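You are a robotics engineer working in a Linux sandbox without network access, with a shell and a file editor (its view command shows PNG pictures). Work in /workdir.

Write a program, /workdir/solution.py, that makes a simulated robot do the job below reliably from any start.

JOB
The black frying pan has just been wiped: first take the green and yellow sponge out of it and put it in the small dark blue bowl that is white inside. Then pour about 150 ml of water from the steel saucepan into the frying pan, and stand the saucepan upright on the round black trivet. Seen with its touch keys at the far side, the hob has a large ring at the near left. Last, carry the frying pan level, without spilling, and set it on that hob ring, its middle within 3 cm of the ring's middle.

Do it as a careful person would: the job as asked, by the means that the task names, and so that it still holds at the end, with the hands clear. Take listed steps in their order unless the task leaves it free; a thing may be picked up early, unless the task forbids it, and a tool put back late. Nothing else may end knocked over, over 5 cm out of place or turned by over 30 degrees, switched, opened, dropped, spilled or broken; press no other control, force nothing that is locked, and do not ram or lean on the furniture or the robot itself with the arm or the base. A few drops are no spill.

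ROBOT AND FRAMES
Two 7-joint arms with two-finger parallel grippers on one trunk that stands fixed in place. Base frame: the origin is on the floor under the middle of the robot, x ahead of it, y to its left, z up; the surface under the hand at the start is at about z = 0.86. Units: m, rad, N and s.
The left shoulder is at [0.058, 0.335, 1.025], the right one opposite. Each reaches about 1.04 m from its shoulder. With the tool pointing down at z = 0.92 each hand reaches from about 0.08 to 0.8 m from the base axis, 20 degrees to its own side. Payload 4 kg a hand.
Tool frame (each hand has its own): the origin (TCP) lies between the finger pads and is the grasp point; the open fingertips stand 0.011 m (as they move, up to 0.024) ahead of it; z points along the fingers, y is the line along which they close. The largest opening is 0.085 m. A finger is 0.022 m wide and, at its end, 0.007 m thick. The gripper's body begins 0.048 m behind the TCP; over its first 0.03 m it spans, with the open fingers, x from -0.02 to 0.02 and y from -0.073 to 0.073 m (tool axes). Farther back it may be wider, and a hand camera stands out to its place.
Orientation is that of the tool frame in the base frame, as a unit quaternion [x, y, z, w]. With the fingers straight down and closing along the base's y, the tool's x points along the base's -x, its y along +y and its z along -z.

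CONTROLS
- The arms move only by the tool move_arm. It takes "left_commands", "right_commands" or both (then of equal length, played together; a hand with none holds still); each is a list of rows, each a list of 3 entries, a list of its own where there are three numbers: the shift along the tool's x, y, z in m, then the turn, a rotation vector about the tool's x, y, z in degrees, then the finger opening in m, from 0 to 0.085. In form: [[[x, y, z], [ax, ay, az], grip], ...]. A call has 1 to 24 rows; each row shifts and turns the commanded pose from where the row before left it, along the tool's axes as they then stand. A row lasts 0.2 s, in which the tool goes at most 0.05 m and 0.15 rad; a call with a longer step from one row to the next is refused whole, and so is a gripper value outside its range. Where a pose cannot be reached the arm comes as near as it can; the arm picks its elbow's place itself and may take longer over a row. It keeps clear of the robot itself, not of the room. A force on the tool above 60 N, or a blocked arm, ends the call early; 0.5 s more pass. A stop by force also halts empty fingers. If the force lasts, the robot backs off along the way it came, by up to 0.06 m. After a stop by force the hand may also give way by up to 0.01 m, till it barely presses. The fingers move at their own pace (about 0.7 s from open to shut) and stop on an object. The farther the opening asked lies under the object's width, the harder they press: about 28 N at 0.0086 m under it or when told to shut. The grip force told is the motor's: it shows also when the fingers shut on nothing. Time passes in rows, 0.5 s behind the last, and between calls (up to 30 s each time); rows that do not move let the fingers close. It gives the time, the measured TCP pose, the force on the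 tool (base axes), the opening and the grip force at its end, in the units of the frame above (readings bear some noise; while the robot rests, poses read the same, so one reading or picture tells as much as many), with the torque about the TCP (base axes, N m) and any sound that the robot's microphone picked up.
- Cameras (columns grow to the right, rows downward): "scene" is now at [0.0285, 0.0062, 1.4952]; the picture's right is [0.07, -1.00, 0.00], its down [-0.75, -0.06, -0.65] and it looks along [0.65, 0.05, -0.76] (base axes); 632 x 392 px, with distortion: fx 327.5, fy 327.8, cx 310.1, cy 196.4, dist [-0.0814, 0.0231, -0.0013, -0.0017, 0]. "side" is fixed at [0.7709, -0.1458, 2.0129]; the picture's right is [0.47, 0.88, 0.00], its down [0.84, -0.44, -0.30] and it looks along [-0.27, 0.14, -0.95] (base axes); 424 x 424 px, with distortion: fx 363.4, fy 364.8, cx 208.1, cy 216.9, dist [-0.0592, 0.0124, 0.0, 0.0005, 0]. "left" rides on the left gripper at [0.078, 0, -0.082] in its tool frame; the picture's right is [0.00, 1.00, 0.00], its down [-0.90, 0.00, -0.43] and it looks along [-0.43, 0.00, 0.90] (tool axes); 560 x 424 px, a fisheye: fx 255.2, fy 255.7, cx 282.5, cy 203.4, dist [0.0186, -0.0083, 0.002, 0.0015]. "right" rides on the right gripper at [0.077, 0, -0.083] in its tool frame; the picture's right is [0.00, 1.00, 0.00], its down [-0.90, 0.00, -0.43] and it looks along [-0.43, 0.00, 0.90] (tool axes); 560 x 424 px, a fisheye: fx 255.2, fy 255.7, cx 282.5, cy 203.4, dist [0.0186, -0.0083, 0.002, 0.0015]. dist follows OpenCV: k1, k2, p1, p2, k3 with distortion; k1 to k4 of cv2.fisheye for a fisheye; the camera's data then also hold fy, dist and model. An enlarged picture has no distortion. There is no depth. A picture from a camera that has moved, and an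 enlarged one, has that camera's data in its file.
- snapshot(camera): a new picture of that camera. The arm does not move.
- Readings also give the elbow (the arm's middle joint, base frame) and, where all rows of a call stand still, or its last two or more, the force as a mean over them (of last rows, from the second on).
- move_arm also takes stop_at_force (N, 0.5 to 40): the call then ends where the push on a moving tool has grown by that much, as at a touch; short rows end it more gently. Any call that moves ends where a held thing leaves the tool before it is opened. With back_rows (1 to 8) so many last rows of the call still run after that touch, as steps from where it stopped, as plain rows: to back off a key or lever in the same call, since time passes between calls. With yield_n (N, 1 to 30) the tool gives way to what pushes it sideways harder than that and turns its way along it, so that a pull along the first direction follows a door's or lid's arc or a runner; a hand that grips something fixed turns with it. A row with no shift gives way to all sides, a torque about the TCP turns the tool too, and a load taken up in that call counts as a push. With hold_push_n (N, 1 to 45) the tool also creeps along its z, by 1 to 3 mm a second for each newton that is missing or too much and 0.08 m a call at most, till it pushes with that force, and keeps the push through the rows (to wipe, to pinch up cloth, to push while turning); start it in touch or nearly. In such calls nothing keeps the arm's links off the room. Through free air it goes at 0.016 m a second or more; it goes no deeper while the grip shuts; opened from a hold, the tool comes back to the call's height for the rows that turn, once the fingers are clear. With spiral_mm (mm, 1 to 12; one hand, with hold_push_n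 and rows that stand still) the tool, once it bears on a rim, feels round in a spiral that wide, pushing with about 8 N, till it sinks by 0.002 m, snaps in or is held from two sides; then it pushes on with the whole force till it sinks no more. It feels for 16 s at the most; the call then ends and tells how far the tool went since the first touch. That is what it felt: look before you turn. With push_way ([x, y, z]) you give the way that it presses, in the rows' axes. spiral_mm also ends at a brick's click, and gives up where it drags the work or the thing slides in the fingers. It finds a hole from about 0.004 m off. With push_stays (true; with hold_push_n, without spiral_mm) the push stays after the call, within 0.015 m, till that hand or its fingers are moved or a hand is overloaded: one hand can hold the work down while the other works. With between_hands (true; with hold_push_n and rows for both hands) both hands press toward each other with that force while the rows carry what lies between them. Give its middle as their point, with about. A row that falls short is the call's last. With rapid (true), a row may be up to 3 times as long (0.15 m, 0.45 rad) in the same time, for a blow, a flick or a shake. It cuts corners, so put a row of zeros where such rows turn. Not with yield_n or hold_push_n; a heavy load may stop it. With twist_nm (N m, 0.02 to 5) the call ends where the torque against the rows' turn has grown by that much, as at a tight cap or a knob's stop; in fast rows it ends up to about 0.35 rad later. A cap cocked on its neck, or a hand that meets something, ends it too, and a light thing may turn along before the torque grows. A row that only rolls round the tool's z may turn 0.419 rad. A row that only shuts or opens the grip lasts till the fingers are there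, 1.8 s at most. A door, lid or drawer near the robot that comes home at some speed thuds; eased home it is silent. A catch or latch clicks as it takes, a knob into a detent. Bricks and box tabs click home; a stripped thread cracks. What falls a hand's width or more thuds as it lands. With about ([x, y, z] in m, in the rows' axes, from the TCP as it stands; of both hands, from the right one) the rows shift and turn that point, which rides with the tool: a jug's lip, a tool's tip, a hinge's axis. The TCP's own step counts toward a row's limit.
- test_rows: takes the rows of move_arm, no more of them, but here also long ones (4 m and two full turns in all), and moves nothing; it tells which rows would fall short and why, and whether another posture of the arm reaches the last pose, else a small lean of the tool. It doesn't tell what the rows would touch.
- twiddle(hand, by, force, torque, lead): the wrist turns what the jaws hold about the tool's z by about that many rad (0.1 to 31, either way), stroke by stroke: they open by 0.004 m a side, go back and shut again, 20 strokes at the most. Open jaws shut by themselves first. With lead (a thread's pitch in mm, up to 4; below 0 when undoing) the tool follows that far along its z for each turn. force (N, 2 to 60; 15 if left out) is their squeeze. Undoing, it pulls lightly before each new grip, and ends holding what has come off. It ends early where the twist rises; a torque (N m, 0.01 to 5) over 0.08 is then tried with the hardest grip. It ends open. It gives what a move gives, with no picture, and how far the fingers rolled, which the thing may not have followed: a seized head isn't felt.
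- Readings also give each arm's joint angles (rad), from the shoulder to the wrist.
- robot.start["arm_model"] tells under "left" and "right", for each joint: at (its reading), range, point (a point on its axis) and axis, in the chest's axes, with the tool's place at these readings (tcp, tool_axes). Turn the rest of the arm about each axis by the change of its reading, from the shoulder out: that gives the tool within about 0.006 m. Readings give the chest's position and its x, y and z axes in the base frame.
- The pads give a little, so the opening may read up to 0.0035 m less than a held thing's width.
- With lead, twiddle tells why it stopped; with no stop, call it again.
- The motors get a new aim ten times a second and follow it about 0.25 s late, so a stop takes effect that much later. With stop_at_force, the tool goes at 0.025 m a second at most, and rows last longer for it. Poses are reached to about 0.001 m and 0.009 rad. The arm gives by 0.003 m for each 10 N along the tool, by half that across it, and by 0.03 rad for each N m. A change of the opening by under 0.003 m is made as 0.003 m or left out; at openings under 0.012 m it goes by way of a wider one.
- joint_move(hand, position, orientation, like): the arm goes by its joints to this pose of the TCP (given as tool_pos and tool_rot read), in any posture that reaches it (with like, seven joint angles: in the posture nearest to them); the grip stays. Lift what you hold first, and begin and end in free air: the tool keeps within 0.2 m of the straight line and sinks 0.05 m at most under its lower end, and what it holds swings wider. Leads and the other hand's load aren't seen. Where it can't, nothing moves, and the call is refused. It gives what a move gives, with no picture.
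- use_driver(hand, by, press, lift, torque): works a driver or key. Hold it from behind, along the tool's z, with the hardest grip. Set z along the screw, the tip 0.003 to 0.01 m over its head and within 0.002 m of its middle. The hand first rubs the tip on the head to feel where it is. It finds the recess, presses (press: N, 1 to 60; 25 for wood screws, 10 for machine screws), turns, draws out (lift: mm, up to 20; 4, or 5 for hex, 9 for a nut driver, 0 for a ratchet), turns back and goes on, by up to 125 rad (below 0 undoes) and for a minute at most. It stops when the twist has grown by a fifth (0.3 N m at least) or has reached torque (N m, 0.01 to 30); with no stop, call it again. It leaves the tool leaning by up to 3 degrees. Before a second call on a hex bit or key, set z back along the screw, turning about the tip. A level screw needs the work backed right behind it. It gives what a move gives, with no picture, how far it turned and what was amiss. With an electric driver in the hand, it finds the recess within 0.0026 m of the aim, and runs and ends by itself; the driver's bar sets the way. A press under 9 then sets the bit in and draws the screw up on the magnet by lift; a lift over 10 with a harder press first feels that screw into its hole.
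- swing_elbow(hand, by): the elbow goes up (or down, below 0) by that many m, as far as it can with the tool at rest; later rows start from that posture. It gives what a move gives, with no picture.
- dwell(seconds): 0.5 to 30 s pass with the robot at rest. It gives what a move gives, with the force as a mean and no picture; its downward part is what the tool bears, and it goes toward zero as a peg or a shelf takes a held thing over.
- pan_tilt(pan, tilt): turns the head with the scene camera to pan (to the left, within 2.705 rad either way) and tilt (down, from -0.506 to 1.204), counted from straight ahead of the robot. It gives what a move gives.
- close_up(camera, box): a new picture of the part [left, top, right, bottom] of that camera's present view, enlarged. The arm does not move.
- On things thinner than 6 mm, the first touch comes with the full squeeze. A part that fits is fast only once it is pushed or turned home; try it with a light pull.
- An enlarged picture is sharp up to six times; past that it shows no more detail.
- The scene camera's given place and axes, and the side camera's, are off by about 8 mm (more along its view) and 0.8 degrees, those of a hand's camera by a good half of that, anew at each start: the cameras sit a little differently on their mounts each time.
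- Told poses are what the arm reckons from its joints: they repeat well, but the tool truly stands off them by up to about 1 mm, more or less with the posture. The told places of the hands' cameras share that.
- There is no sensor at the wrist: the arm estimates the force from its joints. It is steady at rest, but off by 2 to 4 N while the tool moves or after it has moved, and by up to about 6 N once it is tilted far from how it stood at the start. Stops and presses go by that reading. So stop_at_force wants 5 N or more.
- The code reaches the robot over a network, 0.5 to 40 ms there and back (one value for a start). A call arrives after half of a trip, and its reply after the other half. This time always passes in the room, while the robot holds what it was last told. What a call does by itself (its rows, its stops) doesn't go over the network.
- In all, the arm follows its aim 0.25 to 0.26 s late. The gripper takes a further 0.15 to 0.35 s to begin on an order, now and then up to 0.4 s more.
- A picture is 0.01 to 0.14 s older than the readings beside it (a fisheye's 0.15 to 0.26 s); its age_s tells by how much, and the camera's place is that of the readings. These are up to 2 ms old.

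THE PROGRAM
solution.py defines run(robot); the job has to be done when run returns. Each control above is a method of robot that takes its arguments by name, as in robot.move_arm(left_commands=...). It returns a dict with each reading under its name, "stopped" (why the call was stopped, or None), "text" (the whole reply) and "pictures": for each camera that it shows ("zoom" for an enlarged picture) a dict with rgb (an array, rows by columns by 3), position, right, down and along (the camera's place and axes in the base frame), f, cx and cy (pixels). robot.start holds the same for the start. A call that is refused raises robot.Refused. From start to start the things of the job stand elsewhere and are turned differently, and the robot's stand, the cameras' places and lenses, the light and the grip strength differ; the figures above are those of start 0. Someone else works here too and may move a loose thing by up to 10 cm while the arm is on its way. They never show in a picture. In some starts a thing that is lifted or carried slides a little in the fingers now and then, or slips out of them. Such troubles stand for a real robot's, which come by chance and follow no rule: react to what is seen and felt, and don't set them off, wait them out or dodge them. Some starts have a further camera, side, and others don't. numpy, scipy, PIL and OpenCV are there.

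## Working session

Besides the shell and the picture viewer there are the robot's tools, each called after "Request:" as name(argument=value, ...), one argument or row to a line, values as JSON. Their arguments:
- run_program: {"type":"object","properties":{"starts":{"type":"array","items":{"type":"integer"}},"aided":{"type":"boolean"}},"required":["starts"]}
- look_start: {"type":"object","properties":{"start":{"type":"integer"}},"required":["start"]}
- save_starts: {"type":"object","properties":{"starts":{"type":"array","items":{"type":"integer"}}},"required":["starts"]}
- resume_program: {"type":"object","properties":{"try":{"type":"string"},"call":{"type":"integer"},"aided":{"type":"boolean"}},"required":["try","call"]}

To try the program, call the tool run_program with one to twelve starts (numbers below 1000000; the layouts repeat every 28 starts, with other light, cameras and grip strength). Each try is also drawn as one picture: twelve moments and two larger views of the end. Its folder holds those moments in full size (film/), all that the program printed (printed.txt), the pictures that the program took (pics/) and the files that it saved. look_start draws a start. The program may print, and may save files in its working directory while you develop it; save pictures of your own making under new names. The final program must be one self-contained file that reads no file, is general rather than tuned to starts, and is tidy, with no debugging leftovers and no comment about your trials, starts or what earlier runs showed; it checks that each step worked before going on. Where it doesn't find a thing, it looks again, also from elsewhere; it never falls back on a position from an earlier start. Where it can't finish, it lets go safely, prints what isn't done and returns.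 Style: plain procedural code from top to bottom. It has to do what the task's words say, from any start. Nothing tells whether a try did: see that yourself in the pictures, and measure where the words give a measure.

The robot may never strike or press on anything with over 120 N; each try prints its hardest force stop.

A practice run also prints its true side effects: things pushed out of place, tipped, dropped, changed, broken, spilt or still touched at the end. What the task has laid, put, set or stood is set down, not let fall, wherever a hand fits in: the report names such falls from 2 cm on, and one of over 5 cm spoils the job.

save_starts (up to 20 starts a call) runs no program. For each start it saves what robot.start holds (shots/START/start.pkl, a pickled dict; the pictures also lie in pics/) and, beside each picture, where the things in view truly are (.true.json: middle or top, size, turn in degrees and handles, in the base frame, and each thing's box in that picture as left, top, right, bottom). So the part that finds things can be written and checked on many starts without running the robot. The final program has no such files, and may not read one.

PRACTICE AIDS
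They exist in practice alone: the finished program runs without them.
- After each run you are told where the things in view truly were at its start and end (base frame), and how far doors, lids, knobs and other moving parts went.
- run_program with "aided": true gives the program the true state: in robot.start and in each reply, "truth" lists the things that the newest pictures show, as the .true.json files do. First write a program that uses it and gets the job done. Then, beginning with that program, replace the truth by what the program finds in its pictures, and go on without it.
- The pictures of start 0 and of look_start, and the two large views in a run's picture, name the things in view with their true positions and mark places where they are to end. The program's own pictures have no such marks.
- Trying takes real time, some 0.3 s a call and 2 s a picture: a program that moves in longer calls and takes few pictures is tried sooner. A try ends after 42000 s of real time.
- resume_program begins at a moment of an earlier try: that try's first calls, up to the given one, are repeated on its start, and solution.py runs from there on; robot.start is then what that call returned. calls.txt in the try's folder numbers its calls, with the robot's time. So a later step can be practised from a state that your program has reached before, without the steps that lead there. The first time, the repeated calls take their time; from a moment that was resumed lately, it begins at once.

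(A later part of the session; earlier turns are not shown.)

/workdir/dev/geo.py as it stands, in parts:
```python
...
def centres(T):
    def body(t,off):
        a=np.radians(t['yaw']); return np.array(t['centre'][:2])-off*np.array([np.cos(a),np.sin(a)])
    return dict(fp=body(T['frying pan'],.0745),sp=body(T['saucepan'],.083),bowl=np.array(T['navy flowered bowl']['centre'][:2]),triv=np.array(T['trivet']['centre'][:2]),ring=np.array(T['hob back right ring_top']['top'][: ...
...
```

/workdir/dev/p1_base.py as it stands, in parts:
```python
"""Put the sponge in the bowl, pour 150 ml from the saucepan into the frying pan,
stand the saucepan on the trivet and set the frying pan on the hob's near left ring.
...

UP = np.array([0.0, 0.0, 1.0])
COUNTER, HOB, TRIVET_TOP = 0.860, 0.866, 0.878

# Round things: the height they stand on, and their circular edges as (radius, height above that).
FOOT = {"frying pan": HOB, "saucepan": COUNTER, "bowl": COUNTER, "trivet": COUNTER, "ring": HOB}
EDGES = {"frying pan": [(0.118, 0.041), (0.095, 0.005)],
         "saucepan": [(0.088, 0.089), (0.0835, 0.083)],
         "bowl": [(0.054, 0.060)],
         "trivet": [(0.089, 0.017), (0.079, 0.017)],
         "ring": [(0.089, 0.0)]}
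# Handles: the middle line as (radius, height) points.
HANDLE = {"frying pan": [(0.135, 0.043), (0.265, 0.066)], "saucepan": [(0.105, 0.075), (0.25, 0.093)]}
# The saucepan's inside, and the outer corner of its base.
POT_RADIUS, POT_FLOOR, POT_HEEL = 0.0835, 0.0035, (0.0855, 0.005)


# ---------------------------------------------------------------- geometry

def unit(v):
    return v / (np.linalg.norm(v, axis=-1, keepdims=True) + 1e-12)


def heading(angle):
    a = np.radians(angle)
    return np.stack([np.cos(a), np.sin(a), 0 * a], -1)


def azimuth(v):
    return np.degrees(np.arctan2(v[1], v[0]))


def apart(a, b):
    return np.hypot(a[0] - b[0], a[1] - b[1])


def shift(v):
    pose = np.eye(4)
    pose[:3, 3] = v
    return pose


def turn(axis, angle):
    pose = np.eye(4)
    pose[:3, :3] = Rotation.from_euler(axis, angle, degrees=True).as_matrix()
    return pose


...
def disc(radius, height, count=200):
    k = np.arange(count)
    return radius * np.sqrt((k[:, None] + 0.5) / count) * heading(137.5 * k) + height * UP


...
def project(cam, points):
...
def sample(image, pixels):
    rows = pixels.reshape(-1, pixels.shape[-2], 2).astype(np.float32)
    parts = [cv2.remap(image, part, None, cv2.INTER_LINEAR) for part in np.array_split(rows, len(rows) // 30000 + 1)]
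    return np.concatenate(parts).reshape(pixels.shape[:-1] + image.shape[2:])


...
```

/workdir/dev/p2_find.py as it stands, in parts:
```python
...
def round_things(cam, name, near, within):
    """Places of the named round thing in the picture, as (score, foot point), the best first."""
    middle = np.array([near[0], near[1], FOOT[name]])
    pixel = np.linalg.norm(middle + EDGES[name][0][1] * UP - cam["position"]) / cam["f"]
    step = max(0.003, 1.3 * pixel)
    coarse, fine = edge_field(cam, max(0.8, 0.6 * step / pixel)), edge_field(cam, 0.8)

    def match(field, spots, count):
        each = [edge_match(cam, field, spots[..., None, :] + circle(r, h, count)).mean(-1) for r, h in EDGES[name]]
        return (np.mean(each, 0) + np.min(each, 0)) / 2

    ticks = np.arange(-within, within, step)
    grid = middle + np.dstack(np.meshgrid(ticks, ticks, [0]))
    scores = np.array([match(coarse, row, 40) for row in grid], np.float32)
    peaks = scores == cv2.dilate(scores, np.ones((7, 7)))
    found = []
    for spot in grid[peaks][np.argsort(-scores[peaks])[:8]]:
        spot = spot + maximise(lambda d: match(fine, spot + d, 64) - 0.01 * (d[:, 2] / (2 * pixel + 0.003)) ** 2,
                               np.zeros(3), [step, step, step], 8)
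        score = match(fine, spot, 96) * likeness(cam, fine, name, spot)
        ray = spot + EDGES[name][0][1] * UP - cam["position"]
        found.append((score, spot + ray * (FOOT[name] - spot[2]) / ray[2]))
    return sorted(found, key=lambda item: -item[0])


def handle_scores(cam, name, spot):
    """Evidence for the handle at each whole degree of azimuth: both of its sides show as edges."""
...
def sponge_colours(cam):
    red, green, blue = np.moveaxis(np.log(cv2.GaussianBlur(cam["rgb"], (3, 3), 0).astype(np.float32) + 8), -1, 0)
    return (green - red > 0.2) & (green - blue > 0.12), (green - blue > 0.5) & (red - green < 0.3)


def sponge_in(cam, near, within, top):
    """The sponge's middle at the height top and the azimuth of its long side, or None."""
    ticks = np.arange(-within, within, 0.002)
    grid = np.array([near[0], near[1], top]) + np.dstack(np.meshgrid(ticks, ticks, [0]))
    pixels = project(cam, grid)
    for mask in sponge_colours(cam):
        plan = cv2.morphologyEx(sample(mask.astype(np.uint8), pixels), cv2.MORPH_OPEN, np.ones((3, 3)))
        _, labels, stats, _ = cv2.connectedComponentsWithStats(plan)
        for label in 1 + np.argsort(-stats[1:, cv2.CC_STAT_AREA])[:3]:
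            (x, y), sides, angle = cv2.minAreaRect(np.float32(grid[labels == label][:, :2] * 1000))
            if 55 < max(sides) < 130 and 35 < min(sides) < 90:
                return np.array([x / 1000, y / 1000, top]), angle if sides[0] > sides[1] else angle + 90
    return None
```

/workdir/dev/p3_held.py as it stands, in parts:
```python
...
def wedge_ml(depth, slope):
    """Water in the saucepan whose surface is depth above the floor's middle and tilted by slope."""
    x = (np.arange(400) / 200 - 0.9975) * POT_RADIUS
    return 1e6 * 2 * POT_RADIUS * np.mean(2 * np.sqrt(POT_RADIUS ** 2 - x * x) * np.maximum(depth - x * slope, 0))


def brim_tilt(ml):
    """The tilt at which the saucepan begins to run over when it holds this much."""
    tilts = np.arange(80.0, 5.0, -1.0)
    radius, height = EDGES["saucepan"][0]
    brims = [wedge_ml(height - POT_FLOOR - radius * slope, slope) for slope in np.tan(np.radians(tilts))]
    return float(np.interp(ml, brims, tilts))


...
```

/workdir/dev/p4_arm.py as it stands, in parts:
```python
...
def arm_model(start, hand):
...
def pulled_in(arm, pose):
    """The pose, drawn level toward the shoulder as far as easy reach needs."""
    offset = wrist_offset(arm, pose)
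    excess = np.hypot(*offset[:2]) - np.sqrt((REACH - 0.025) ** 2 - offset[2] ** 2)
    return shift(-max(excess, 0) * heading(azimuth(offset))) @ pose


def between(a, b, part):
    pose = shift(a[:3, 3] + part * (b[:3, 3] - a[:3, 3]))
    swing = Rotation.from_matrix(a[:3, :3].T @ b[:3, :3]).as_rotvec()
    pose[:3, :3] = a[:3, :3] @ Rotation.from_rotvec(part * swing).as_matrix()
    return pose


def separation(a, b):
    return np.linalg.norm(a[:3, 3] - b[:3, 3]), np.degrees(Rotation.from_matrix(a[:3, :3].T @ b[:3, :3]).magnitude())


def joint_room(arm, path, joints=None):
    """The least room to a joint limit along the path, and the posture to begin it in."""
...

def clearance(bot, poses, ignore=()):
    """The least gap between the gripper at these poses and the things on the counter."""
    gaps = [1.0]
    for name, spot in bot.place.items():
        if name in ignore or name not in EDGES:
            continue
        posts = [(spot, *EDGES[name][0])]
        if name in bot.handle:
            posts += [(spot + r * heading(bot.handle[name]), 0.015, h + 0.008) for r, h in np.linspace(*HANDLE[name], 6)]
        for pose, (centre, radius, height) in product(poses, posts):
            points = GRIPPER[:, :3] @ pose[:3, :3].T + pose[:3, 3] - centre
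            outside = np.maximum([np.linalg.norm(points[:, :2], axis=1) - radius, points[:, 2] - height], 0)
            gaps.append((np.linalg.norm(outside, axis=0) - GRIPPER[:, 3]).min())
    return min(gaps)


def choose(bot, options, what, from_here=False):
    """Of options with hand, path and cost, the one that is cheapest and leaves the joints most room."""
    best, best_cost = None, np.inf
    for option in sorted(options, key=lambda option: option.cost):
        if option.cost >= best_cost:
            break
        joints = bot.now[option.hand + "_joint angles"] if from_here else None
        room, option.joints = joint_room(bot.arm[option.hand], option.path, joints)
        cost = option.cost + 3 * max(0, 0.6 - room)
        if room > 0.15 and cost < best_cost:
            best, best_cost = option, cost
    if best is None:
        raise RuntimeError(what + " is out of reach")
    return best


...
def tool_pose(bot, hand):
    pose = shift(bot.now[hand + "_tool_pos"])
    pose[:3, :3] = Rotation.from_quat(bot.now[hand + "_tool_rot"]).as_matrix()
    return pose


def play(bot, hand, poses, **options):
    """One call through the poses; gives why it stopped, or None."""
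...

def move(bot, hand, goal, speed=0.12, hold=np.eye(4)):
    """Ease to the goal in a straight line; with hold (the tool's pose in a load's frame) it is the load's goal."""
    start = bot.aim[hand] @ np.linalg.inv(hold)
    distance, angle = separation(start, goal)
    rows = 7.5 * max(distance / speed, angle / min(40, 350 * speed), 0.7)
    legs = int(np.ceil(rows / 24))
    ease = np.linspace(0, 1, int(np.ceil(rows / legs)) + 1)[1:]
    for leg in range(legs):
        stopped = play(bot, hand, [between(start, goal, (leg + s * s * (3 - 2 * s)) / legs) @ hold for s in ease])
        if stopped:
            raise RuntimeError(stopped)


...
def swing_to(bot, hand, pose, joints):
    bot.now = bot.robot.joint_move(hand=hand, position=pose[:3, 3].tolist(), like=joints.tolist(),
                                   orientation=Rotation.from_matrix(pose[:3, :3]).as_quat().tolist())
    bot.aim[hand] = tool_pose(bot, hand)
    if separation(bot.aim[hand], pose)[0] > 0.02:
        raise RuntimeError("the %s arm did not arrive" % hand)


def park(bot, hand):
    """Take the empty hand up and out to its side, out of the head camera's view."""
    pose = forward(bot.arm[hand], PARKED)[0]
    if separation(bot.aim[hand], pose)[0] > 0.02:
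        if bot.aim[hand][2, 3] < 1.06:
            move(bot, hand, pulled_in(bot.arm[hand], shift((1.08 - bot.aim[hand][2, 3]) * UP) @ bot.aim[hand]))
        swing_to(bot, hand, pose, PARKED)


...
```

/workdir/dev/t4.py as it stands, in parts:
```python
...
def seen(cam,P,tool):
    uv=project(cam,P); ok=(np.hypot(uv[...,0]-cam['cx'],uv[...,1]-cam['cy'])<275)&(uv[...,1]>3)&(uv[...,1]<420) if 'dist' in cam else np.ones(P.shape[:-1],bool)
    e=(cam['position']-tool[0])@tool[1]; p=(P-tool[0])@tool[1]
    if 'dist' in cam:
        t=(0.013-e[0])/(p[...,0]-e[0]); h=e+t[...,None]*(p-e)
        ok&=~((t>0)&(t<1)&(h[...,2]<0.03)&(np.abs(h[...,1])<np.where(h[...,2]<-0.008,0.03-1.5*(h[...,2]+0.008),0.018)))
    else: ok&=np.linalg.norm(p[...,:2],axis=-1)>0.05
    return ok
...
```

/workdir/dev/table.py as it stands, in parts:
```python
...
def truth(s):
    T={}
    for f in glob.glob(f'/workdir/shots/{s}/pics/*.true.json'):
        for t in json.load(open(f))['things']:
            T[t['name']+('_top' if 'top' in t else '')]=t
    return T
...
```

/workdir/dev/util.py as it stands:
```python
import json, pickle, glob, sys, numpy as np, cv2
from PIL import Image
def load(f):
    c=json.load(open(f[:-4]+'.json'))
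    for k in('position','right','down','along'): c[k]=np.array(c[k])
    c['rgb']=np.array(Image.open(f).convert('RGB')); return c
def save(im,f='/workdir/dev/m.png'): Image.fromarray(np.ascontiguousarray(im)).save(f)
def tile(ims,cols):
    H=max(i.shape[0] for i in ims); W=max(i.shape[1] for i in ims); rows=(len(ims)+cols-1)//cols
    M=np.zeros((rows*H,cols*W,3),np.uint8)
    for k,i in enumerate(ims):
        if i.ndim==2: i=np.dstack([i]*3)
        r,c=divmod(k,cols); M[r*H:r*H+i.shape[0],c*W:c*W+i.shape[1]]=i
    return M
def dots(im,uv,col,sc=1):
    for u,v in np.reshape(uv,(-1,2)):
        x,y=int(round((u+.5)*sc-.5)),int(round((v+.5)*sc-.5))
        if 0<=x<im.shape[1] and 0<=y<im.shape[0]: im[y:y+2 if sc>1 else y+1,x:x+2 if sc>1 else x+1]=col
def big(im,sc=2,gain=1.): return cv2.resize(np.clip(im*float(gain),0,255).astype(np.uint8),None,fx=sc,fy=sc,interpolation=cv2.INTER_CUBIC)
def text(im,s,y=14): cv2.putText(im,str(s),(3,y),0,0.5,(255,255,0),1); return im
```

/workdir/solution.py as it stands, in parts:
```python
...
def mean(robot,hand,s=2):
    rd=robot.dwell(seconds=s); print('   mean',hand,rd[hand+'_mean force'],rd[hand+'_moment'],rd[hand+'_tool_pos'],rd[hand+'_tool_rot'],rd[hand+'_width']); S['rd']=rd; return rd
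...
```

```bash
cd /workdir; python3 - <<'E'
s=open('dev/p1_base.py').read()
a=s.index('UP = np'); b=s.index('# ---------------------------------------------------------------- geometry')
s=s[:a]+'''UP = np.array([0.0, 0.0, 1.0])
HANDS = ("left", "right")
COUNTER, HOB, TRIVET_TOP = 0.860, 0.866, 0.878
POUR_ML = 150
POUR_RATE = 0.2  # degrees a second; a faster stream splashes

# Round things: the height they stand on, and their circular edges as (radius, height above that), the rim first.
FOOT = {"ring": HOB, "frying pan": HOB, "saucepan": COUNTER, "bowl": COUNTER, "trivet": COUNTER}
EDGES = {"ring": [(0.089, 0.0)],
         "frying pan": [(0.118, 0.041), (0.095, 0.005)],
         "saucepan": [(0.088, 0.089), (0.0835, 0.083)],
         "bowl": [(0.054, 0.060)],
         "trivet": [(0.089, 0.017), (0.079, 0.017)]}
# A vessel's edges as the hand that holds it sees them: the rim, inner edges, and the outer corner of the base.
HELD_EDGES = {"frying pan": [(0.118, 0.041), (0.095, 0.005), (0.098, 0.002)],
              "saucepan": [(0.088, 0.089), (0.0835, 0.083), (0.080, 0.005), (0.0855, 0.005)]}
# The ends of each handle's middle line, as (radius, height).
HANDLE = {"frying pan": [(0.135, 0.043), (0.265, 0.066)], "saucepan": [(0.105, 0.075), (0.25, 0.093)]}
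POT_RADIUS, POT_FLOOR = 0.0835, 0.0035  # the saucepan's inside
SPONGE_HEIGHT = 0.030

WRIST, REACH = 0.3095, 0.731  # from the wrist to the TCP; from the shoulder to the wrist at most
PARKED = np.array([-0.95, 0.25, 0.0, 1.2, 0.0, 1.45, 0.0])
HOVER = 1.06  # the TCP's height for a look from above
# The gripper as balls in the tool frame: x, y, z, radius.
GRIPPER = np.array([[0, 0.03, 0.005, 0.015], [0, -0.03, 0.005, 0.015], [0, 0.05, -0.06, 0.025], [0, -0.05, -0.06, 0.025],
                    [0.078, 0, -0.095, 0.03], [0, 0, -0.11, 0.042], [0, 0, -0.17, 0.048], [0, 0, -0.24, 0.055],
                    [0, 0, -0.31, 0.065]])


'''+s[b:]
open('dev/p1_base.py','w').write(s)
s=open('dev/p2_find.py').read()
s=s.replace('''    middle = np.array([near[0], near[1], FOOT[name]])
    pixel = np.linalg.norm(middle +''','''    pixel = np.linalg.norm(near +''').replace('grid = middle + np.dstack','grid = near + np.dstack').replace('(FOOT[name] - spot[2])','(near[2] - spot[2])')
s=s.replace('''def sponge_in(cam, near, within, top):
    """The sponge's middle at the height top and the azimuth of its long side, or None."""''','''def sponge_in(cam, near, within):
    """The middle of the sponge's top, taken to be as high as near, and the azimuth of its long side; or None."""''').replace('np.array([near[0], near[1], top]) + np.dstack','near + np.dstack').replace('y / 1000, top])','y / 1000, near[2]])')
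open('dev/p2_find.py','w').write(s)
s=open('dev/p4_arm.py').read()
s=s.replace('''def choose(bot, options, what, from_here=False):
    """Of options with hand, path and cost, the one that is cheapest and leaves the joints most room."""
    best, best_cost = None, np.inf
    for option in sorted(options, key=lambda option: option.cost):
        if option.cost >= best_cost:
            break
        joints = bot.now[option.hand + "_joint angles"] if from_here else None
        room, option.joints = joint_room(bot.arm[option.hand], option.path, joints)
        cost = option.cost + 3 * max(0, 0.6 - room)
        if room > 0.15 and cost < best_cost:
            best, best_cost = option, cost
    if best is None:
        raise RuntimeError(what + " is out of reach")
    return best
''','''def choose(bot, route, choices, from_here=False):
    """Of the plans that route makes from the choices, the cheapest that leaves the joints room; or None."""
    best, best_cost = None, np.inf
    for plan, choice in sorted(((route(bot, *choice), choice) for choice in choices), key=lambda pair: pair[0].cost):
        if plan.cost >= best_cost:
            break
        joints = bot.now[plan.hand + "_joint angles"] if from_here else None
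        room, plan.joints = joint_room(bot.arm[plan.hand], plan.path, joints)
        cost = plan.cost + 3 * max(0, 0.6 - room)
        if room > 0.2 and cost < best_cost:
            best, best_cost, plan.choice = plan, cost, choice
    return best
''')
s=s.replace('''def clearance(bot, poses, ignore=()):
    """The least gap between the gripper at these poses and the things on the counter."""
    gaps = [1.0]
    for name, spot in bot.place.items():
        if name in ignore or name not in EDGES:
            continue
        posts = [(spot, *EDGES[name][0])]
        if name in bot.handle:
            posts += [(spot + r * heading(bot.handle[name]), 0.015, h + 0.008) for r, h in np.linspace(*HANDLE[name], 6)]
        for pose, (centre, radius, height) in product(poses, posts):
            points = GRIPPER[:, :3] @ pose[:3, :3].T + pose[:3, 3] - centre
            outside = np.maximum([np.linalg.norm(points[:, :2], axis=1) - radius, points[:, 2] - height], 0)
            gaps.append((np.linalg.norm(outside, axis=0) - GRIPPER[:, 3]).min())
    return min(gaps)
''','''def crowding(bot, poses, names):
    """A cost that grows as the gripper, at these poses, comes near the named things."""
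    posts = []
    for name in names:
        posts.append([*bot.place[name], *EDGES[name][0]])
        if name in HANDLE:
            posts += [[*bot.place[name] + r * heading(bot.facing[name]), 0.015, h + 0.008]
                      for r, h in np.linspace(*HANDLE[name], 6)]
    posts, poses = np.array(posts), np.array(poses)
    balls = GRIPPER[:, :3] @ poses[:, :3, :3].transpose(0, 2, 1) + poses[:, None, :3, 3]
    offsets = balls[:, :, None] - posts[:, :3]
    outside = np.maximum([np.linalg.norm(offsets[..., :2], axis=-1) - posts[:, 3], offsets[..., 2] - posts[:, 4]], 0)
    gap = (np.linalg.norm(outside, axis=0) - GRIPPER[:, 3:]).min()
    return 100 * max(0, 0.025 - gap)
''')
s=s.replace('''def move(bot, hand, goal, speed=0.12, hold=np.eye(4)):
    """Ease to the goal in a straight line; with hold (the tool's pose in a load's frame) it is the load's goal."""
    start = bot.aim[hand] @ np.linalg.inv(hold)
''','''def move(bot, hand, goal, speed=0.12, hold=np.eye(4)):
    """Ease to the goal in a straight line; with hold (the tool's pose in a load's frame) it is the load's goal."""
    start = bot.aim[hand] @ np.linalg.inv(hold)
''')
s=s.replace('''        if bot.aim[hand][2, 3] < 1.06:
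            move(bot, hand, pulled_in(bot.arm[hand], shift((1.08 - bot.aim[hand][2, 3]) * UP) @ bot.aim[hand]))
''','''        if bot.aim[hand][2, 3] < HOVER - 0.01:
            move(bot, hand, hovering(bot.arm[hand], bot.aim[hand]))
''')
s=s.replace('''def between(a, b, part):''','''def hovering(arm, pose):
    return pulled_in(arm, shift((HOVER - pose[2, 3]) * UP) @ pose)


def between(a, b, part):''')
open('dev/p4_arm.py','w').write(s)
E
cat > dev/p5_job.py <<'E'
# ---------------------------------------------------------------- looking

def spot_in(bot, cam, name, near, within, least):
    """Find the named thing in the picture and note where it is and which way it faces; tells if it was seen."""
    if name == "sponge":
        found = sponge_in(cam, near, within)
        if found:
            bot.place[name], bot.facing[name] = found
        return found is not None
    others = [bot.place[other] for other in ("frying pan", "saucepan", "bowl") if other != name and other in bot.place]
    spots = [spot for score, spot in round_things(cam, name, near, within)
             if score > least and (name in ("ring", "trivet") or all(apart(spot, other) > 0.12 for other in others))]
    if not spots:
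        return False
    # The hob has two large rings: with its keys at the far side, the one asked for is the nearer and farther left.
    bot.place[name] = max(spots, key=lambda spot: spot[1] - spot[0]) if name == "ring" else spots[0]
    return True


def note_handle(bot, cam, name):
    """Add this picture's evidence for the handle's direction to what is left of the earlier pictures'."""
    bot.evidence[name] = 0.5 * bot.evidence.get(name, 0) + handle_scores(cam, name, bot.place[name])
    bot.facing[name] = float(bot.evidence[name].argmax())


def views(bot):
    """Pictures of the whole counter, from one place after another."""
    for hand in HANDS:
        park(bot, hand)
    for pan in (-0.05, -0.45, 0.35):
        bot.now = bot.robot.pan_tilt(pan=pan, tilt=0.87)
        yield picture(bot, "scene")
    for hand, y in zip(HANDS, (0.15, -0.3)):
        pose = shift([0.62, y, 1.15]) @ turn("y", -35) @ turn("x", 180)
        swing_to(bot, hand, pose, joint_room(bot.arm[hand], [pose])[1])
        cam = picture(bot, hand)
        park(bot, hand)
        yield cam


def survey(bot, names):
    """Find these things anew, with both hands out of the way."""
    missing = list(names)
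    near = {name: np.array([0.6, 0.0, FOOT.get(name, HOB + 0.006 + SPONGE_HEIGHT)]) for name in names}
    for name in names:
        near[name][2] = bot.place.pop(name, near[name])[2]
    for cam in views(bot):
        for name in list(missing):
            if spot_in(bot, cam, name, near[name], 0.65, CLEARLY[name]):
                missing.remove(name)
                if name in HANDLE:
                    bot.evidence.pop(name, None)
                    note_handle(bot, cam, name)
        if not missing:
            return
    raise RuntimeError("cannot find the " + " or the ".join(missing))


def look_again(bot, camera, name, with_handle=False):
    """Look for a thing around its last place; gives how far it is from there, or None if it isn't seen."""
    before, cam = bot.place[name], picture(bot, camera)
    if not spot_in(bot, cam, name, before, 0.15, PARTLY[name]):
        return None
    if with_handle and name in HANDLE:
        note_handle(bot, cam, name)
    return apart(bot.place[name], before)


# ---------------------------------------------------------------- taking and putting down

def back_off(pose, distance):
    return pose @ shift([0, 0, -distance])


def holding(bot):
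    return bot.load is not None and bot.now[bot.load.hand + "_width"] > bot.grip[bot.load.hand] + 0.0008


def take(bot, name, route, choices, opening, shut):
    """Come over the thing, follow it if it has been moved, and close the fingers on it."""
    for _ in range(4):
        plan = choose(bot, route, choices)
        if plan is None:
            raise RuntimeError("the %s is out of reach" % name)
        hand, expected = plan.hand, plan.grasp
        park(bot, HANDS[1 - HANDS.index(hand)])
        swing_to(bot, hand, plan.path[0], plan.joints)
        if look_again(bot, hand, name, with_handle=True) is None:
            raise RuntimeError("the %s is not where it was" % name)
        plan = choose(bot, route, [plan.choice], from_here=True)
        if plan is None or separation(plan.grasp, expected)[0] > 0.05 or separation(plan.grasp, expected)[1] > 25:
            continue
        bot.grip[hand] = opening
        move(bot, hand, back_off(plan.grasp, plan.gap))
        moved = look_again(bot, hand, name)
        if moved is not None and moved < 0.015:
            break
        move(bot, hand, plan.path[0])
    else:
        raise RuntimeError("the %s does not stay in one place" % name)
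    if feel_to(bot, hand, plan.grasp, 12) and separation(bot.aim[hand], plan.grasp)[0] > 0.008:
        raise RuntimeError("the fingers met something above the %s" % name)
    set_grip(bot, hand, shut)
    bot.load = SimpleNamespace(hand=hand, name=name, hold=plan.hold, opening=opening, trail=[plan.grasp])
    if not holding(bot):
        raise RuntimeError("the fingers missed the %s" % name)
    return plan


def carry(bot, goal, speed=0.08):
    """Move the load to its goal pose and check that it is still held."""
    load = bot.load
    move(bot, load.hand, goal, speed, load.hold)
    load.trail.append(bot.aim[load.hand])
    if not holding(bot):
        raise RuntimeError("the %s slipped out" % load.name)


def check_hold(bot):
    """See how the vessel hangs in the fingers, so that later moves allow for sag and sliding."""
    load = bot.load
    cam, tool = picture(bot, load.hand), tool_pose(bot, load.hand)
    guess = bot.aim[load.hand] @ np.linalg.inv(load.hold)
    pose, score = vessel_pose(cam, tool, load.name, guess)
    distance, angle = separation(pose, guess)
    if score > 0.2 and (distance > 0.005 or angle > 1.5):
        load.hold = np.linalg.solve(pose, bot.aim[load.hand])
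        guess = pose
    return cam, tool, guess


def release(bot):
    """Open the fingers and draw them back."""
    hand, opening = bot.load.hand, bot.load.opening
    bot.load = None
    set_grip(bot, hand, opening)
    move(bot, hand, pulled_in(bot.arm[hand], back_off(bot.aim[hand], 0.06)), 0.06)
    move(bot, hand, hovering(bot.arm[hand], bot.aim[hand]))


def set_down(bot, goal):
    """Lower the vessel onto its goal until it is borne, let go, and see where it stands."""
    hand, name = bot.load.hand, bot.load.name
    if not feel_to(bot, hand, shift(-0.012 * UP) @ goal @ bot.load.hold, 10):
        raise RuntimeError("nothing bears the %s" % name)
    if bot.aim[hand][2, 3] > (goal @ bot.load.hold)[2, 3] + 0.015:
        raise RuntimeError("something is in the way of the %s" % name)
    release(bot)
    bot.place[name] = goal[:3, 3]
    if look_again(bot, hand, name, with_handle=True) is None:
        raise RuntimeError("the %s does not stand where it was put" % name)


def let_go(bot):
    """Take any load back the way it came, set it down and free the hands."""
    if holding(bot):
        load = bot.load
        for pose in load.trail[:0:-1]:
            move(bot, load.hand, pose @ np.linalg.inv(load.hold), 0.08, load.hold)
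        feel_to(bot, load.hand, load.trail[0], 10)
    if bot.load:
        release(bot)
    for hand in HANDS:
        if bot.aim[hand][2, 3] < 1.0:
            move(bot, hand, pulled_in(bot.arm[hand], back_off(bot.aim[hand], 0.06)), 0.06)


# ---------------------------------------------------------------- the sponge

def sponge_route(bot, hand, side, pick_lean, drop_lean, swing):
    """Take the sponge across its width and put it into the bowl end first, as it is too long to lie flat there."""
    arm, bowl = bot.arm[hand], bot.place["bowl"]
    facing = bot.facing["sponge"] + 180 * round((side - bot.facing["sponge"]) / 180)
    sponge = shift(bot.place["sponge"]) @ turn("z", facing)
    hold = shift([0.015, 0, -0.009]) @ turn("y", -pick_lean) @ turn("x", 180)
    grasp = sponge @ hold
    way = azimuth(bowl - arm.shoulder) + swing
    drop = shift(bowl + 0.012 * heading(way) + 0.075 * UP) @ turn("z", way) @ turn("y", -drop_lean) @ turn("x", 180)
    stand_off = shift(0.1 * UP - 0.17 * heading(way)) @ drop
    above = shift(0.07 * UP - 0.01 * heading(way)) @ drop
    path = [hovering(arm, grasp), back_off(grasp, 0.045), grasp, pulled_in(arm, shift(0.11 * UP) @ grasp),
            stand_off, above, drop]
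    cost = abs(pick_lean) / 40 + abs(drop_lean - pick_lean - 55) / 30 + abs(swing) / 60
    cost += crowding(bot, [grasp, between(stand_off, above, 0.5), drop], ["saucepan"])
    cost += crowding(bot, [drop], ["frying pan"])
    return SimpleNamespace(hand=hand, path=path, cost=cost, grasp=grasp, hold=hold, gap=0.045)


def sponge_is_in_bowl(bot, camera):
    cam, rim = picture(bot, camera), bot.place["bowl"] + EDGES["bowl"][0][1] * UP
    mask = np.logical_or(*sponge_colours(cam)).astype(np.float32)
    return sample(mask, project(cam, rim + disc(0.04, 0))).mean() > 0.4


def sponge_to_bowl(bot):
    survey(bot, ["frying pan", "saucepan", "bowl", "sponge"])
    in_pan = apart(bot.place["sponge"], bot.place["frying pan"]) < 0.1
    bot.place["sponge"][2] = (HOB + 0.006 if in_pan else COUNTER) + SPONGE_HEIGHT
    facing = bot.facing["sponge"]
    choices = list(product(HANDS, (facing, facing + 180), (0, -12, 12), (35, 45, 55, 65), (0, -25, 25)))
    plan = take(bot, "sponge", sponge_route, choices, 0.085, 0.048)
    hand, bot.load.hold, bot.load.opening = plan.hand, np.eye(4), 0.072
    carry(bot, back_off(plan.grasp, 0.04))
    carry(bot, plan.path[3])
    for _ in range(3):
        carry(bot, plan.path[4], 0.12)
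        if look_again(bot, hand, "bowl") is None:
            raise RuntimeError("the bowl is not where it was")
        plan = sponge_route(bot, *plan.choice)
        carry(bot, plan.path[5])
        # From here the sponge hides the bowl, unless that has been moved.
        if (look_again(bot, hand, "bowl") or 0) < 0.015:
            break
    else:
        raise RuntimeError("the bowl does not stay in one place")
    feel_to(bot, hand, plan.path[6], 8)
    release(bot)
    look_again(bot, hand, "bowl")
    if not sponge_is_in_bowl(bot, hand):
        raise RuntimeError("the sponge did not stay in the bowl")


# ---------------------------------------------------------------- the saucepan

def pinch(radius, height, side, lean, slant):
    """The tool's pose on a vessel's wall, in the vessel's frame, whose x points at the grip."""
    return shift([radius, 0, height]) @ turn("y", slant) @ turn("x", lean) @ turn("z", 90 * side) @ turn("x", 180)


def tilted(pan, way, tilt, along=0.04, height=None):
    """The saucepan tilted away from its grip, its heel so far along from the frying pan's middle."""
    height = max(0.887, 0.935 - 0.062 * np.tan(np.radians(tilt))) if height is None else height
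    heel = np.r_[pan[:2], height] + along * heading(way)
    return shift(heel) @ turn("z", way) @ turn("y", -tilt) @ shift([0.0855, 0, 0])


def way_in(pan, way):
    """The saucepan's poses from beside the frying pan to half tilted above it."""
    return [tilted(pan, way, 0, -0.315, 0.897), tilted(pan, way, 0, -0.315, 0.927), tilted(pan, way, 25, -0.07, 0.927)]


def saucepan_route(bot, offset, side, lean, swing):
    """Pinch the rim near the handle, where the weight turns the saucepan least, and pour over the far side."""
    arm, pan = bot.arm["right"], bot.place["frying pan"]
    pot = shift(bot.place["saucepan"]) @ turn("z", bot.facing["saucepan"] + offset)
    hold = pinch(0.0845, 0.068, side, lean, 0)
    way = azimuth(pan - arm.shoulder) + swing
    loaded = [pot, shift(0.037 * UP) @ pot, *way_in(pan, way), tilted(pan, way, 38), tilted(pan, way, 64)]
    grasp = pot @ hold
    cost = (abs(offset) - 35) / 25 + abs(lean) / 30 + abs(swing) / 80 + crowding(bot, [grasp], ["frying pan", "bowl"])
    return SimpleNamespace(hand="right", path=[hovering(arm, grasp), back_off(grasp, 0.05)] + [p @ hold for p in loaded],
                           cost=cost, grasp=grasp, hold=hold, gap=0.05, way=way)


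def trivet_route(bot, handle, offset):
    goal = shift(np.r_[bot.place["trivet"][:2], TRIVET_TOP]) @ turn("z", handle + offset)
    path = [bot.aim["right"], shift(0.02 * UP) @ goal @ bot.load.hold, hovering(bot.arm["right"], goal @ bot.load.hold)]
    return SimpleNamespace(hand="right", path=path, cost=abs(handle + 25) / 60, goal=goal)


def water_left(bot):
    for _ in range(3):
        bot.now = bot.robot.dwell(seconds=2.5)
        ml, score = water_in_pot(*check_hold(bot))
        if score > 0.3:
            return ml
    raise RuntimeError("cannot see the water in the saucepan")


def pour(bot, way):
    """Tilt the saucepan slowly over the frying pan until it holds POUR_ML less than it did."""
    for _ in range(3):
        beside, raised, half = way_in(bot.place["frying pan"], way)
        carry(bot, beside)
        carry(bot, raised)
        moved = look_again(bot, "right", "frying pan")
        if moved is None:
            raise RuntimeError("the frying pan is not where it was")
        if moved < 0.04:
            break
    else:
        raise RuntimeError("the frying pan does not stay in one place")
    pan, kept = bot.place["frying pan"], len(bot.load.trail)
    check_hold(bot)
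    half = way_in(pan, way)[2]
    carry(bot, half, 0.06)
    rest = brim_tilt(water_left(bot)) - 7
    carry(bot, tilted(pan, way, rest), 0.04)
    left = water_left(bot)
    if bot.keep_ml is None:
        bot.keep_ml = left - POUR_ML
    tilt = brim_tilt(left) - 3
    carry(bot, tilted(pan, way, tilt), 0.005)
    while left > bot.keep_ml + 4 and tilt < brim_tilt(bot.keep_ml) + 6:
        step = np.clip(0.8 * (brim_tilt(bot.keep_ml) - brim_tilt(left)), 0.3, 3.0)
        tilts = np.linspace(tilt, tilt + step, int(step / POUR_RATE / 0.2) + 2)[1:]
        for part in np.array_split(tilts, len(tilts) // 24 + 1):
            stopped = play(bot, "right", [tilted(pan, way, t) @ bot.load.hold for t in part])
            if stopped:
                raise RuntimeError(stopped)
        tilt, left = tilt + step, water_left(bot)
    carry(bot, tilted(pan, way, rest), 0.015)
    poured = bot.keep_ml + POUR_ML - water_left(bot)
    print("Poured %.0f ml." % poured)
    bot.poured = poured > POUR_ML - 20
    for pose in (half, raised, beside):
        carry(bot, pose, 0.06)
    del bot.load.trail[kept - 1:]


def pour_and_stand(bot):
    survey(bot, ["frying pan", "saucepan", "bowl", "trivet"])
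    choices = list(product((-35, 35, -48, 48, -62, 62), (1, -1), (0, -12, 12), (0, -20, 20)))
    plan = take(bot, "saucepan", saucepan_route, choices, 0.04, 0.0)
    carry(bot, shift(0.037 * UP) @ plan.grasp @ np.linalg.inv(plan.hold), 0.03)
    check_hold(bot)
    if not bot.poured:
        pour(bot, plan.way)
    for _ in range(3):
        place = choose(bot, trivet_route, product(range(-100, 81, 15), plan.choice[:1]), from_here=True)
        if place is None:
            raise RuntimeError("the trivet is out of reach")
        carry(bot, shift(0.02 * UP) @ place.goal)
        # From here the saucepan hides the trivet, unless that has been moved.
        if (look_again(bot, "scene", "trivet") or 0) < 0.025:
            break
    else:
        raise RuntimeError("the trivet does not stay in one place")
    check_hold(bot)
    set_down(bot, place.goal)
    if apart(bot.place["saucepan"], bot.place["trivet"]) > 0.03:
        raise RuntimeError("the saucepan is off the trivet's middle")
    if not bot.poured:
        raise RuntimeError("too little was poured")


# ---------------------------------------------------------------- the frying pan

def pan_route(bot, offset, side, spin):
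    """Pinch the slanting wall near the handle and keep the pan level."""
    arm, facing = bot.arm["left"], bot.facing["frying pan"] + offset
    pan, goal = shift(bot.place["frying pan"]) @ turn("z", facing), shift(bot.pan_goal) @ turn("z", facing + spin)
    hold = pinch(0.113, 0.033, side, 0, 32)
    grasp, lift = pan @ hold, shift(0.02 * UP)
    path = [hovering(arm, back_off(grasp, 0.1)), back_off(grasp, 0.045), grasp, lift @ grasp, lift @ goal @ hold,
            hovering(arm, back_off(goal @ hold, 0.06))]
    cost = (abs(offset) - 35) / 25 + abs(spin) / 40 + crowding(bot, [grasp], ["saucepan", "bowl"])
    return SimpleNamespace(hand="left", path=path, cost=cost, grasp=grasp, hold=hold, gap=0.045, goal=goal)


def carry_pan(bot, place):
    bot.pan_goal = place
    plan = take(bot, "frying pan", pan_route, list(product((35, -35, 50, -50), (1, -1), (0, -30, 30))), 0.035, 0.0)
    start = plan.grasp @ np.linalg.inv(plan.hold)
    for part in (0, 0.5, 1):
        carry(bot, shift(0.02 * UP) @ between(start, plan.goal, part), 0.05)
        check_hold(bot)
    carry(bot, shift(0.015 * UP) @ plan.goal, 0.05)
    set_down(bot, plan.goal)


def pan_to_ring(bot):
    survey(bot, ["frying pan"])
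    pose = shift(np.r_[bot.place["ring"][:2], HOVER]) @ turn("x", 180)
    swing_to(bot, "left", pose, joint_room(bot.arm["left"], [pose])[1])
    look_again(bot, "left", "ring")
    carry_pan(bot, bot.place["ring"])
    if apart(bot.place["frying pan"], bot.place["ring"]) > 0.016:
        raise RuntimeError("the frying pan is off the ring's middle")


# ---------------------------------------------------------------- the job

def run(robot):
    bot = SimpleNamespace(robot=robot, now=robot.start, place={}, facing={}, evidence={}, load=None,
                          keep_ml=None, poured=False, pan_goal=None, grip=dict.fromkeys(HANDS, 0.085),
                          arm={hand: arm_model(robot.start, hand) for hand in HANDS})
    bot.aim = {hand: tool_pose(bot, hand) for hand in HANDS}
    steps = [("finding the hob ring", lambda bot: survey(bot, ["ring"])),
             ("putting the sponge in the bowl", sponge_to_bowl),
             ("pouring the water and standing the saucepan on the trivet", pour_and_stand),
             ("setting the frying pan on the ring", pan_to_ring)]
    tries = 0
    while steps and tries < 5:
        try:
            steps[0][1](bot)
            steps, tries = steps[1:], 0
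        except (RuntimeError, robot.Refused) as trouble:
            print("While %s: %s." % (steps[0][0], trouble))
            tries += 1
            let_go(bot)
    for hand in HANDS:
        park(bot, hand)
    print("Not done: %s." % "; ".join(what for what, _ in steps) if steps else "The job is done.")
E
python3 - <<'E'
s=open('/workdir/dev/p1_base.py').read()
s=s.replace('''POT_RADIUS, POT''','''# The least scores for a thing sought anywhere, and for one sought near its last place.
CLEARLY = {"ring": 0.55, "frying pan": 0.55, "saucepan": 0.45, "bowl": 0.62, "trivet": 0.33, "sponge": 0}
PARTLY = {"ring": 0.4, "frying pan": 0.3, "saucepan": 0.25, "bowl": 0.4, "trivet": 0.3, "sponge": 0}
POT_RADIUS, POT''')
open('/workdir/dev/p1_base.py','w').write(s)
E
cat > dev/hook.py <<'E'


# ======== practice only
import pickle as _pk, time as _time
_LOG = []
_B = {}
_TN = {"frying pan": ("frying pan", .0745), "saucepan": ("saucepan", .083), "bowl": ("navy flowered bowl", 0), "trivet": ("trivet", 0), "sponge": ("sponge", 0), "ring": ("hob back right ring", 0)}
def _true(name, truth):
    n, off = _TN[name]
    for t in truth or []:
        if t["name"] == n and ("centre" in t or name == "ring"):
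            return np.array(t.get("centre", t.get("top"))) - off * heading(t.get("yaw", 0.)), t
    return None, None
def picture(bot, camera):
    r = bot.robot.snapshot(camera=camera); cam = r["pictures"][camera]; _B["bot"] = bot
    _LOG.append(dict(camera=camera, cam=cam, truth=r.get("truth"), now={k: v for k, v in bot.now.items() if k not in ("pictures", "truth", "arm_model")}, calls=[]))
    return cam
def _wrap(fn, show):
    def f(*a, **k):
        t = _time.process_time(); out = fn(*a, **k); show(out, _time.process_time() - t, *a); return out
    return f
def _s_round(out, dt, cam, name, near, within):
    _LOG[-1]["calls"].append(("round", name, near.copy(), within)); c, t = _true(name, _LOG[-1]["truth"])
    print("  #%d %s %s" % (len(_LOG) - 1, _LOG[-1]["camera"], name), [("%.2f" % s, np.round((p - (near if c is None else c))[:2] * 1000).astype(int).tolist()) for s, p in out[:2]], "NOTRUTH" if c is None else "")
round_things = _wrap(round_things, _s_round)
def _s_handle(out, dt, bot, cam, name):
    _LOG[-1]["calls"].append(("handle", name, bot.place[name].copy())); c, t = _true(name, _LOG[-1]["truth"])
    print("     handle", bot.facing[name], t and t["yaw"])
note_handle = _wrap(note_handle, _s_handle)
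def _s_sponge(out, dt, cam, near, within):
    _LOG[-1]["calls"].append(("sponge", near.copy(), within)); c, t = _true("sponge", _LOG[-1]["truth"])
    print("  #%d %s sponge" % (len(_LOG) - 1, _LOG[-1]["camera"]), out and (np.round((out[0] - (near if c is None else c))[:2] * 1000), round(out[1])))
sponge_in = _wrap(sponge_in, _s_sponge)
def _s_pose(out, dt, cam, tool, name, guess):
    _LOG[-1]["calls"].append(("held", name, tool, guess)); c, t = _true(name, _LOG[-1]["truth"]); n = _B["bot"].now; h = _LOG[-1]["camera"]
    print("  #%d held %s score %.2f change %.1f mm %.1f deg tilt %.1f true %s w %s" % (len(_LOG) - 1, name, out[1], 1000 * separation(out[0], guess)[0], separation(out[0], guess)[1], np.degrees(np.arccos(out[0][2, 2])), t and t["tilt"], n[h + "_width"]))
vessel_pose = _wrap(vessel_pose, _s_pose)
def _s_water(out, dt, cam, tool, pot):
    _LOG[-1]["calls"].append(("water", tool, pot))
    print("     t %.0f water %.0f score %.2f tilt %.1f brim %.1f" % (_B["bot"].now["time_s"], *out, np.degrees(np.arccos(pot[2, 2])), brim_tilt(out[0])))
water_in_pot = _wrap(water_in_pot, _s_water)
def _s_choose(out, dt, bot, route, *a):
    print("  plan", route.__name__, out and (out.choice, round(out.cost, 2), np.round(out.joints, 1).tolist()), "%.1fs" % dt)
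choose = _wrap(choose, _s_choose)
def _s_feel(out, dt, bot, hand, goal, force):
    print("  feel t", bot.now["time_s"], out, "left %.1f mm" % (1000 * separation(tool_pose(bot, hand), goal)[0]), bot.now[hand + "_wrist_force"], bot.now["stopped"])
feel_to = _wrap(feel_to, _s_feel)
def _s_grip(out, dt, bot, hand, opening):
    print("  grip", opening, bot.now[hand + "_width"], bot.now[hand + "_grasp_force"], bot.now[hand + "_joint angles"])
set_grip = _wrap(set_grip, _s_grip)
_run = run
def run(robot):
    import builtins
    lines = []; show = builtins.print
    def quiet(*a):
        s = " ".join(str(x) for x in a); lines.append(s)
        if not s.startswith("  "): show(s)
    globals()["print"] = quiet
    try:
        _run(robot)
    finally:
        _pk.dump(_LOG, open("log.pkl", "wb")); open("log.txt", "w").write("\n".join(lines) + "\n")
E
cat > dev/build.sh <<'E'
cd /workdir; cat dev/p1_base.py dev/p2_find.py dev/p3_held.py dev/p4_arm.py dev/p5_job.py > dev/main.py; cat dev/main.py "$@" > solution.py
E
sh dev/build.sh dev/hook.py
cat > dev/t6.py <<'E'
import sys,time; sys.path.insert(0,'/workdir/dev')
from util import *
from table import truth
from geo import centres
exec(open('/workdir/dev/main.py').read())
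for s in range(28):
    st=pickle.load(open(f'shots/{s}/start.pkl','rb')); T=truth(s); C=centres(T)
    bot=SimpleNamespace(now=st,arm={h:arm_model(st,h) for h in HANDS},facing={'sponge':90,'frying pan':70,'saucepan':T['saucepan']['yaw']})
    bot.place={n:np.r_[C[k],FOOT[n]] for n,k in {'frying pan':'fp','saucepan':'sp','bowl':'bowl','trivet':'triv','ring':'ring'}.items()}
    bot.place['sponge']=np.r_[C['fp'],0.902]; bot.pan_goal=bot.place['ring']
    out=[];t=time.time()
    for route,ch in((sponge_route,product(HANDS, (90,270), (0, -12, 12), (35, 45, 55, 65), (0, -25, 25))),(saucepan_route,product((-35, 35, -48, 48, -62, 62), (1, -1), (0, -12, 12), (0, -20, 20))),(pan_route,product((35, -35, 50, -50), (1, -1), (0, -30, 30)))):
        p=choose(bot,route,list(ch)); out.append(p and '%s c%.1f r%.2f'%(p.choice,p.cost,joint_room(bot.arm[p.hand],p.path)[0]))
    print(s,*out,'%.0fs'%(time.time()-t))
E
python3 dev/t6.py
```

```text
0 ('left', 270, 12, 65, 0) c0.4 r0.53 (-35, 1, 0, 0) c0.0 r0.60 (35, -1, 0) c0.0 r0.44 1s
1 ('left', 270, 12, 65, 0) c0.4 r0.53 (35, -1, -12, 20) c0.7 r0.44 (35, -1, 0) c0.0 r0.44 1s
2 ('right', 270, -12, 45, 0) c0.4 r0.46 (-35, 1, 0, 0) c0.0 r0.60 (35, -1, 0) c0.0 r0.50 1s
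3 ('right', 90, 12, 65, 0) c0.4 r0.61 (35, -1, 12, 20) c0.7 r0.60 (35, -1, 0) c0.0 r0.30 1s
4 ('right', 270, -12, 45, 0) c0.4 r0.60 (35, -1, 0, 0) c0.0 r0.48 (35, -1, 0) c0.0 r0.30 1s
5 ('right', 270, -12, 45, 0) c0.4 r0.62 (-35, 1, 0, 0) c0.0 r0.48 (35, -1, 0) c0.0 r0.30 1s
6 ('right', 90, 12, 65, 0) c0.4 r0.44 (-35, 1, 0, 0) c0.0 r0.60 (35, -1, 0) c0.0 r0.44 0s
7 ('right', 270, 0, 55, 0) c0.0 r0.27 (-35, 1, 0, 0) c0.0 r0.52 (35, -1, 0) c0.0 r0.51 1s
8 ('right', 90, 12, 65, 0) c0.4 r0.61 (35, -1, 0, 0) c0.0 r0.48 (35, -1, 0) c0.0 r0.30 1s
9 ('right', 270, -12, 45, 0) c0.4 r0.47 (-35, 1, 0, 0) c0.0 r0.60 (35, -1, 0) c0.0 r0.50 1s
10 ('right', 270, 0, 55, 0) c0.0 r0.29 (35, -1, -12, 20) c0.7 r0.65 (35, -1, 0) c0.0 r0.51 1s
11 ('right', 270, -12, 45, 0) c0.4 r0.47 (-35, 1, 0, 0) c0.0 r0.60 (35, -1, 0) c0.0 r0.50 1s
12 ('right', 270, -12, 45, 0) c0.4 r0.59 (-35, 1, 0, 0) c0.0 r0.57 (35, -1, 0) c0.0 r0.40 0s
13 ('left', 270, 12, 65, 0) c0.4 r0.49 (-35, 1, 0, 0) c0.0 r0.60 (35, -1, 0) c0.0 r0.50 1s
14 ('right', 90, 12, 65, 0) c0.4 r0.50 (-35, 1, 0, 0) c0.0 r0.65 (35, -1, 0) c0.0 r0.43 0s
15 ('left', 270, 12, 65, 0) c0.4 r0.49 (-35, 1, 12, -20) c0.7 r0.39 (35, -1, 0) c0.0 r0.50 1s
16 ('left', 270, 12, 65, 0) c0.4 r0.49 (-35, -1, 0, 0) c0.0 r0.42 (35, -1, 0) c0.0 r0.50 1s
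17 ('right', 270, -12, 45, 0) c0.4 r0.47 (-35, 1, 0, 0) c0.0 r0.60 (35, -1, 0) c0.0 r0.50 1s
18 ('left', 270, 12, 65, 0) c0.4 r0.63 (35, -1, -12, 0) c0.4 r0.43 (35, -1, 0) c0.0 r0.43 1s
19 ('left', 270, 12, 65, 0) c0.4 r0.49 (-35, 1, 0, 0) c0.0 r0.60 (35, -1, 0) c0.0 r0.50 1s
20 ('left', 270, 12, 65, 0) c0.4 r0.53 (-35, 1, 12, -20) c0.7 r0.45 (35, -1, 0) c0.0 r0.44 1s
21 ('right', 90, 12, 65, 0) c0.4 r0.49 (-35, 1, 0, 0) c0.0 r0.60 (35, -1, 0) c0.0 r0.41 0s
22 ('right', 90, 12, 65, 0) c0.4 r0.43 (35, -1, -12, 20) c0.7 r0.56 (35, -1, 0) c0.0 r0.50 1s
23 ('left', 270, 12, 65, 0) c0.4 r0.53 (-35, 1, 0, 0) c0.0 r0.60 (35, -1, 0) c0.0 r0.44 1s
24 ('right', 270, 0, 55, 0) c0.0 r0.31 (-35, 1, 0, 0) c0.0 r0.52 (35, -1, 0) c0.0 r0.51 1s
25 ('left', 90, -12, 45, 0) c0.4 r0.54 (-35, 1, 0, 0) c0.0 r0.60 (35, -1, 0) c0.0 r0.44 1s
26 ('right', 270, -12, 45, 0) c0.4 r0.47 (-35, 1, 0, 0) c0.0 r0.60 (35, -1, 0) c0.0 r0.50 1s
27 ('right', 90, 0, 55, 0) c0.0 r0.30 (-35, 1, 0, 0) c0.0 r0.60 (35, -1, 0) c0.0 r0.50 1s
```

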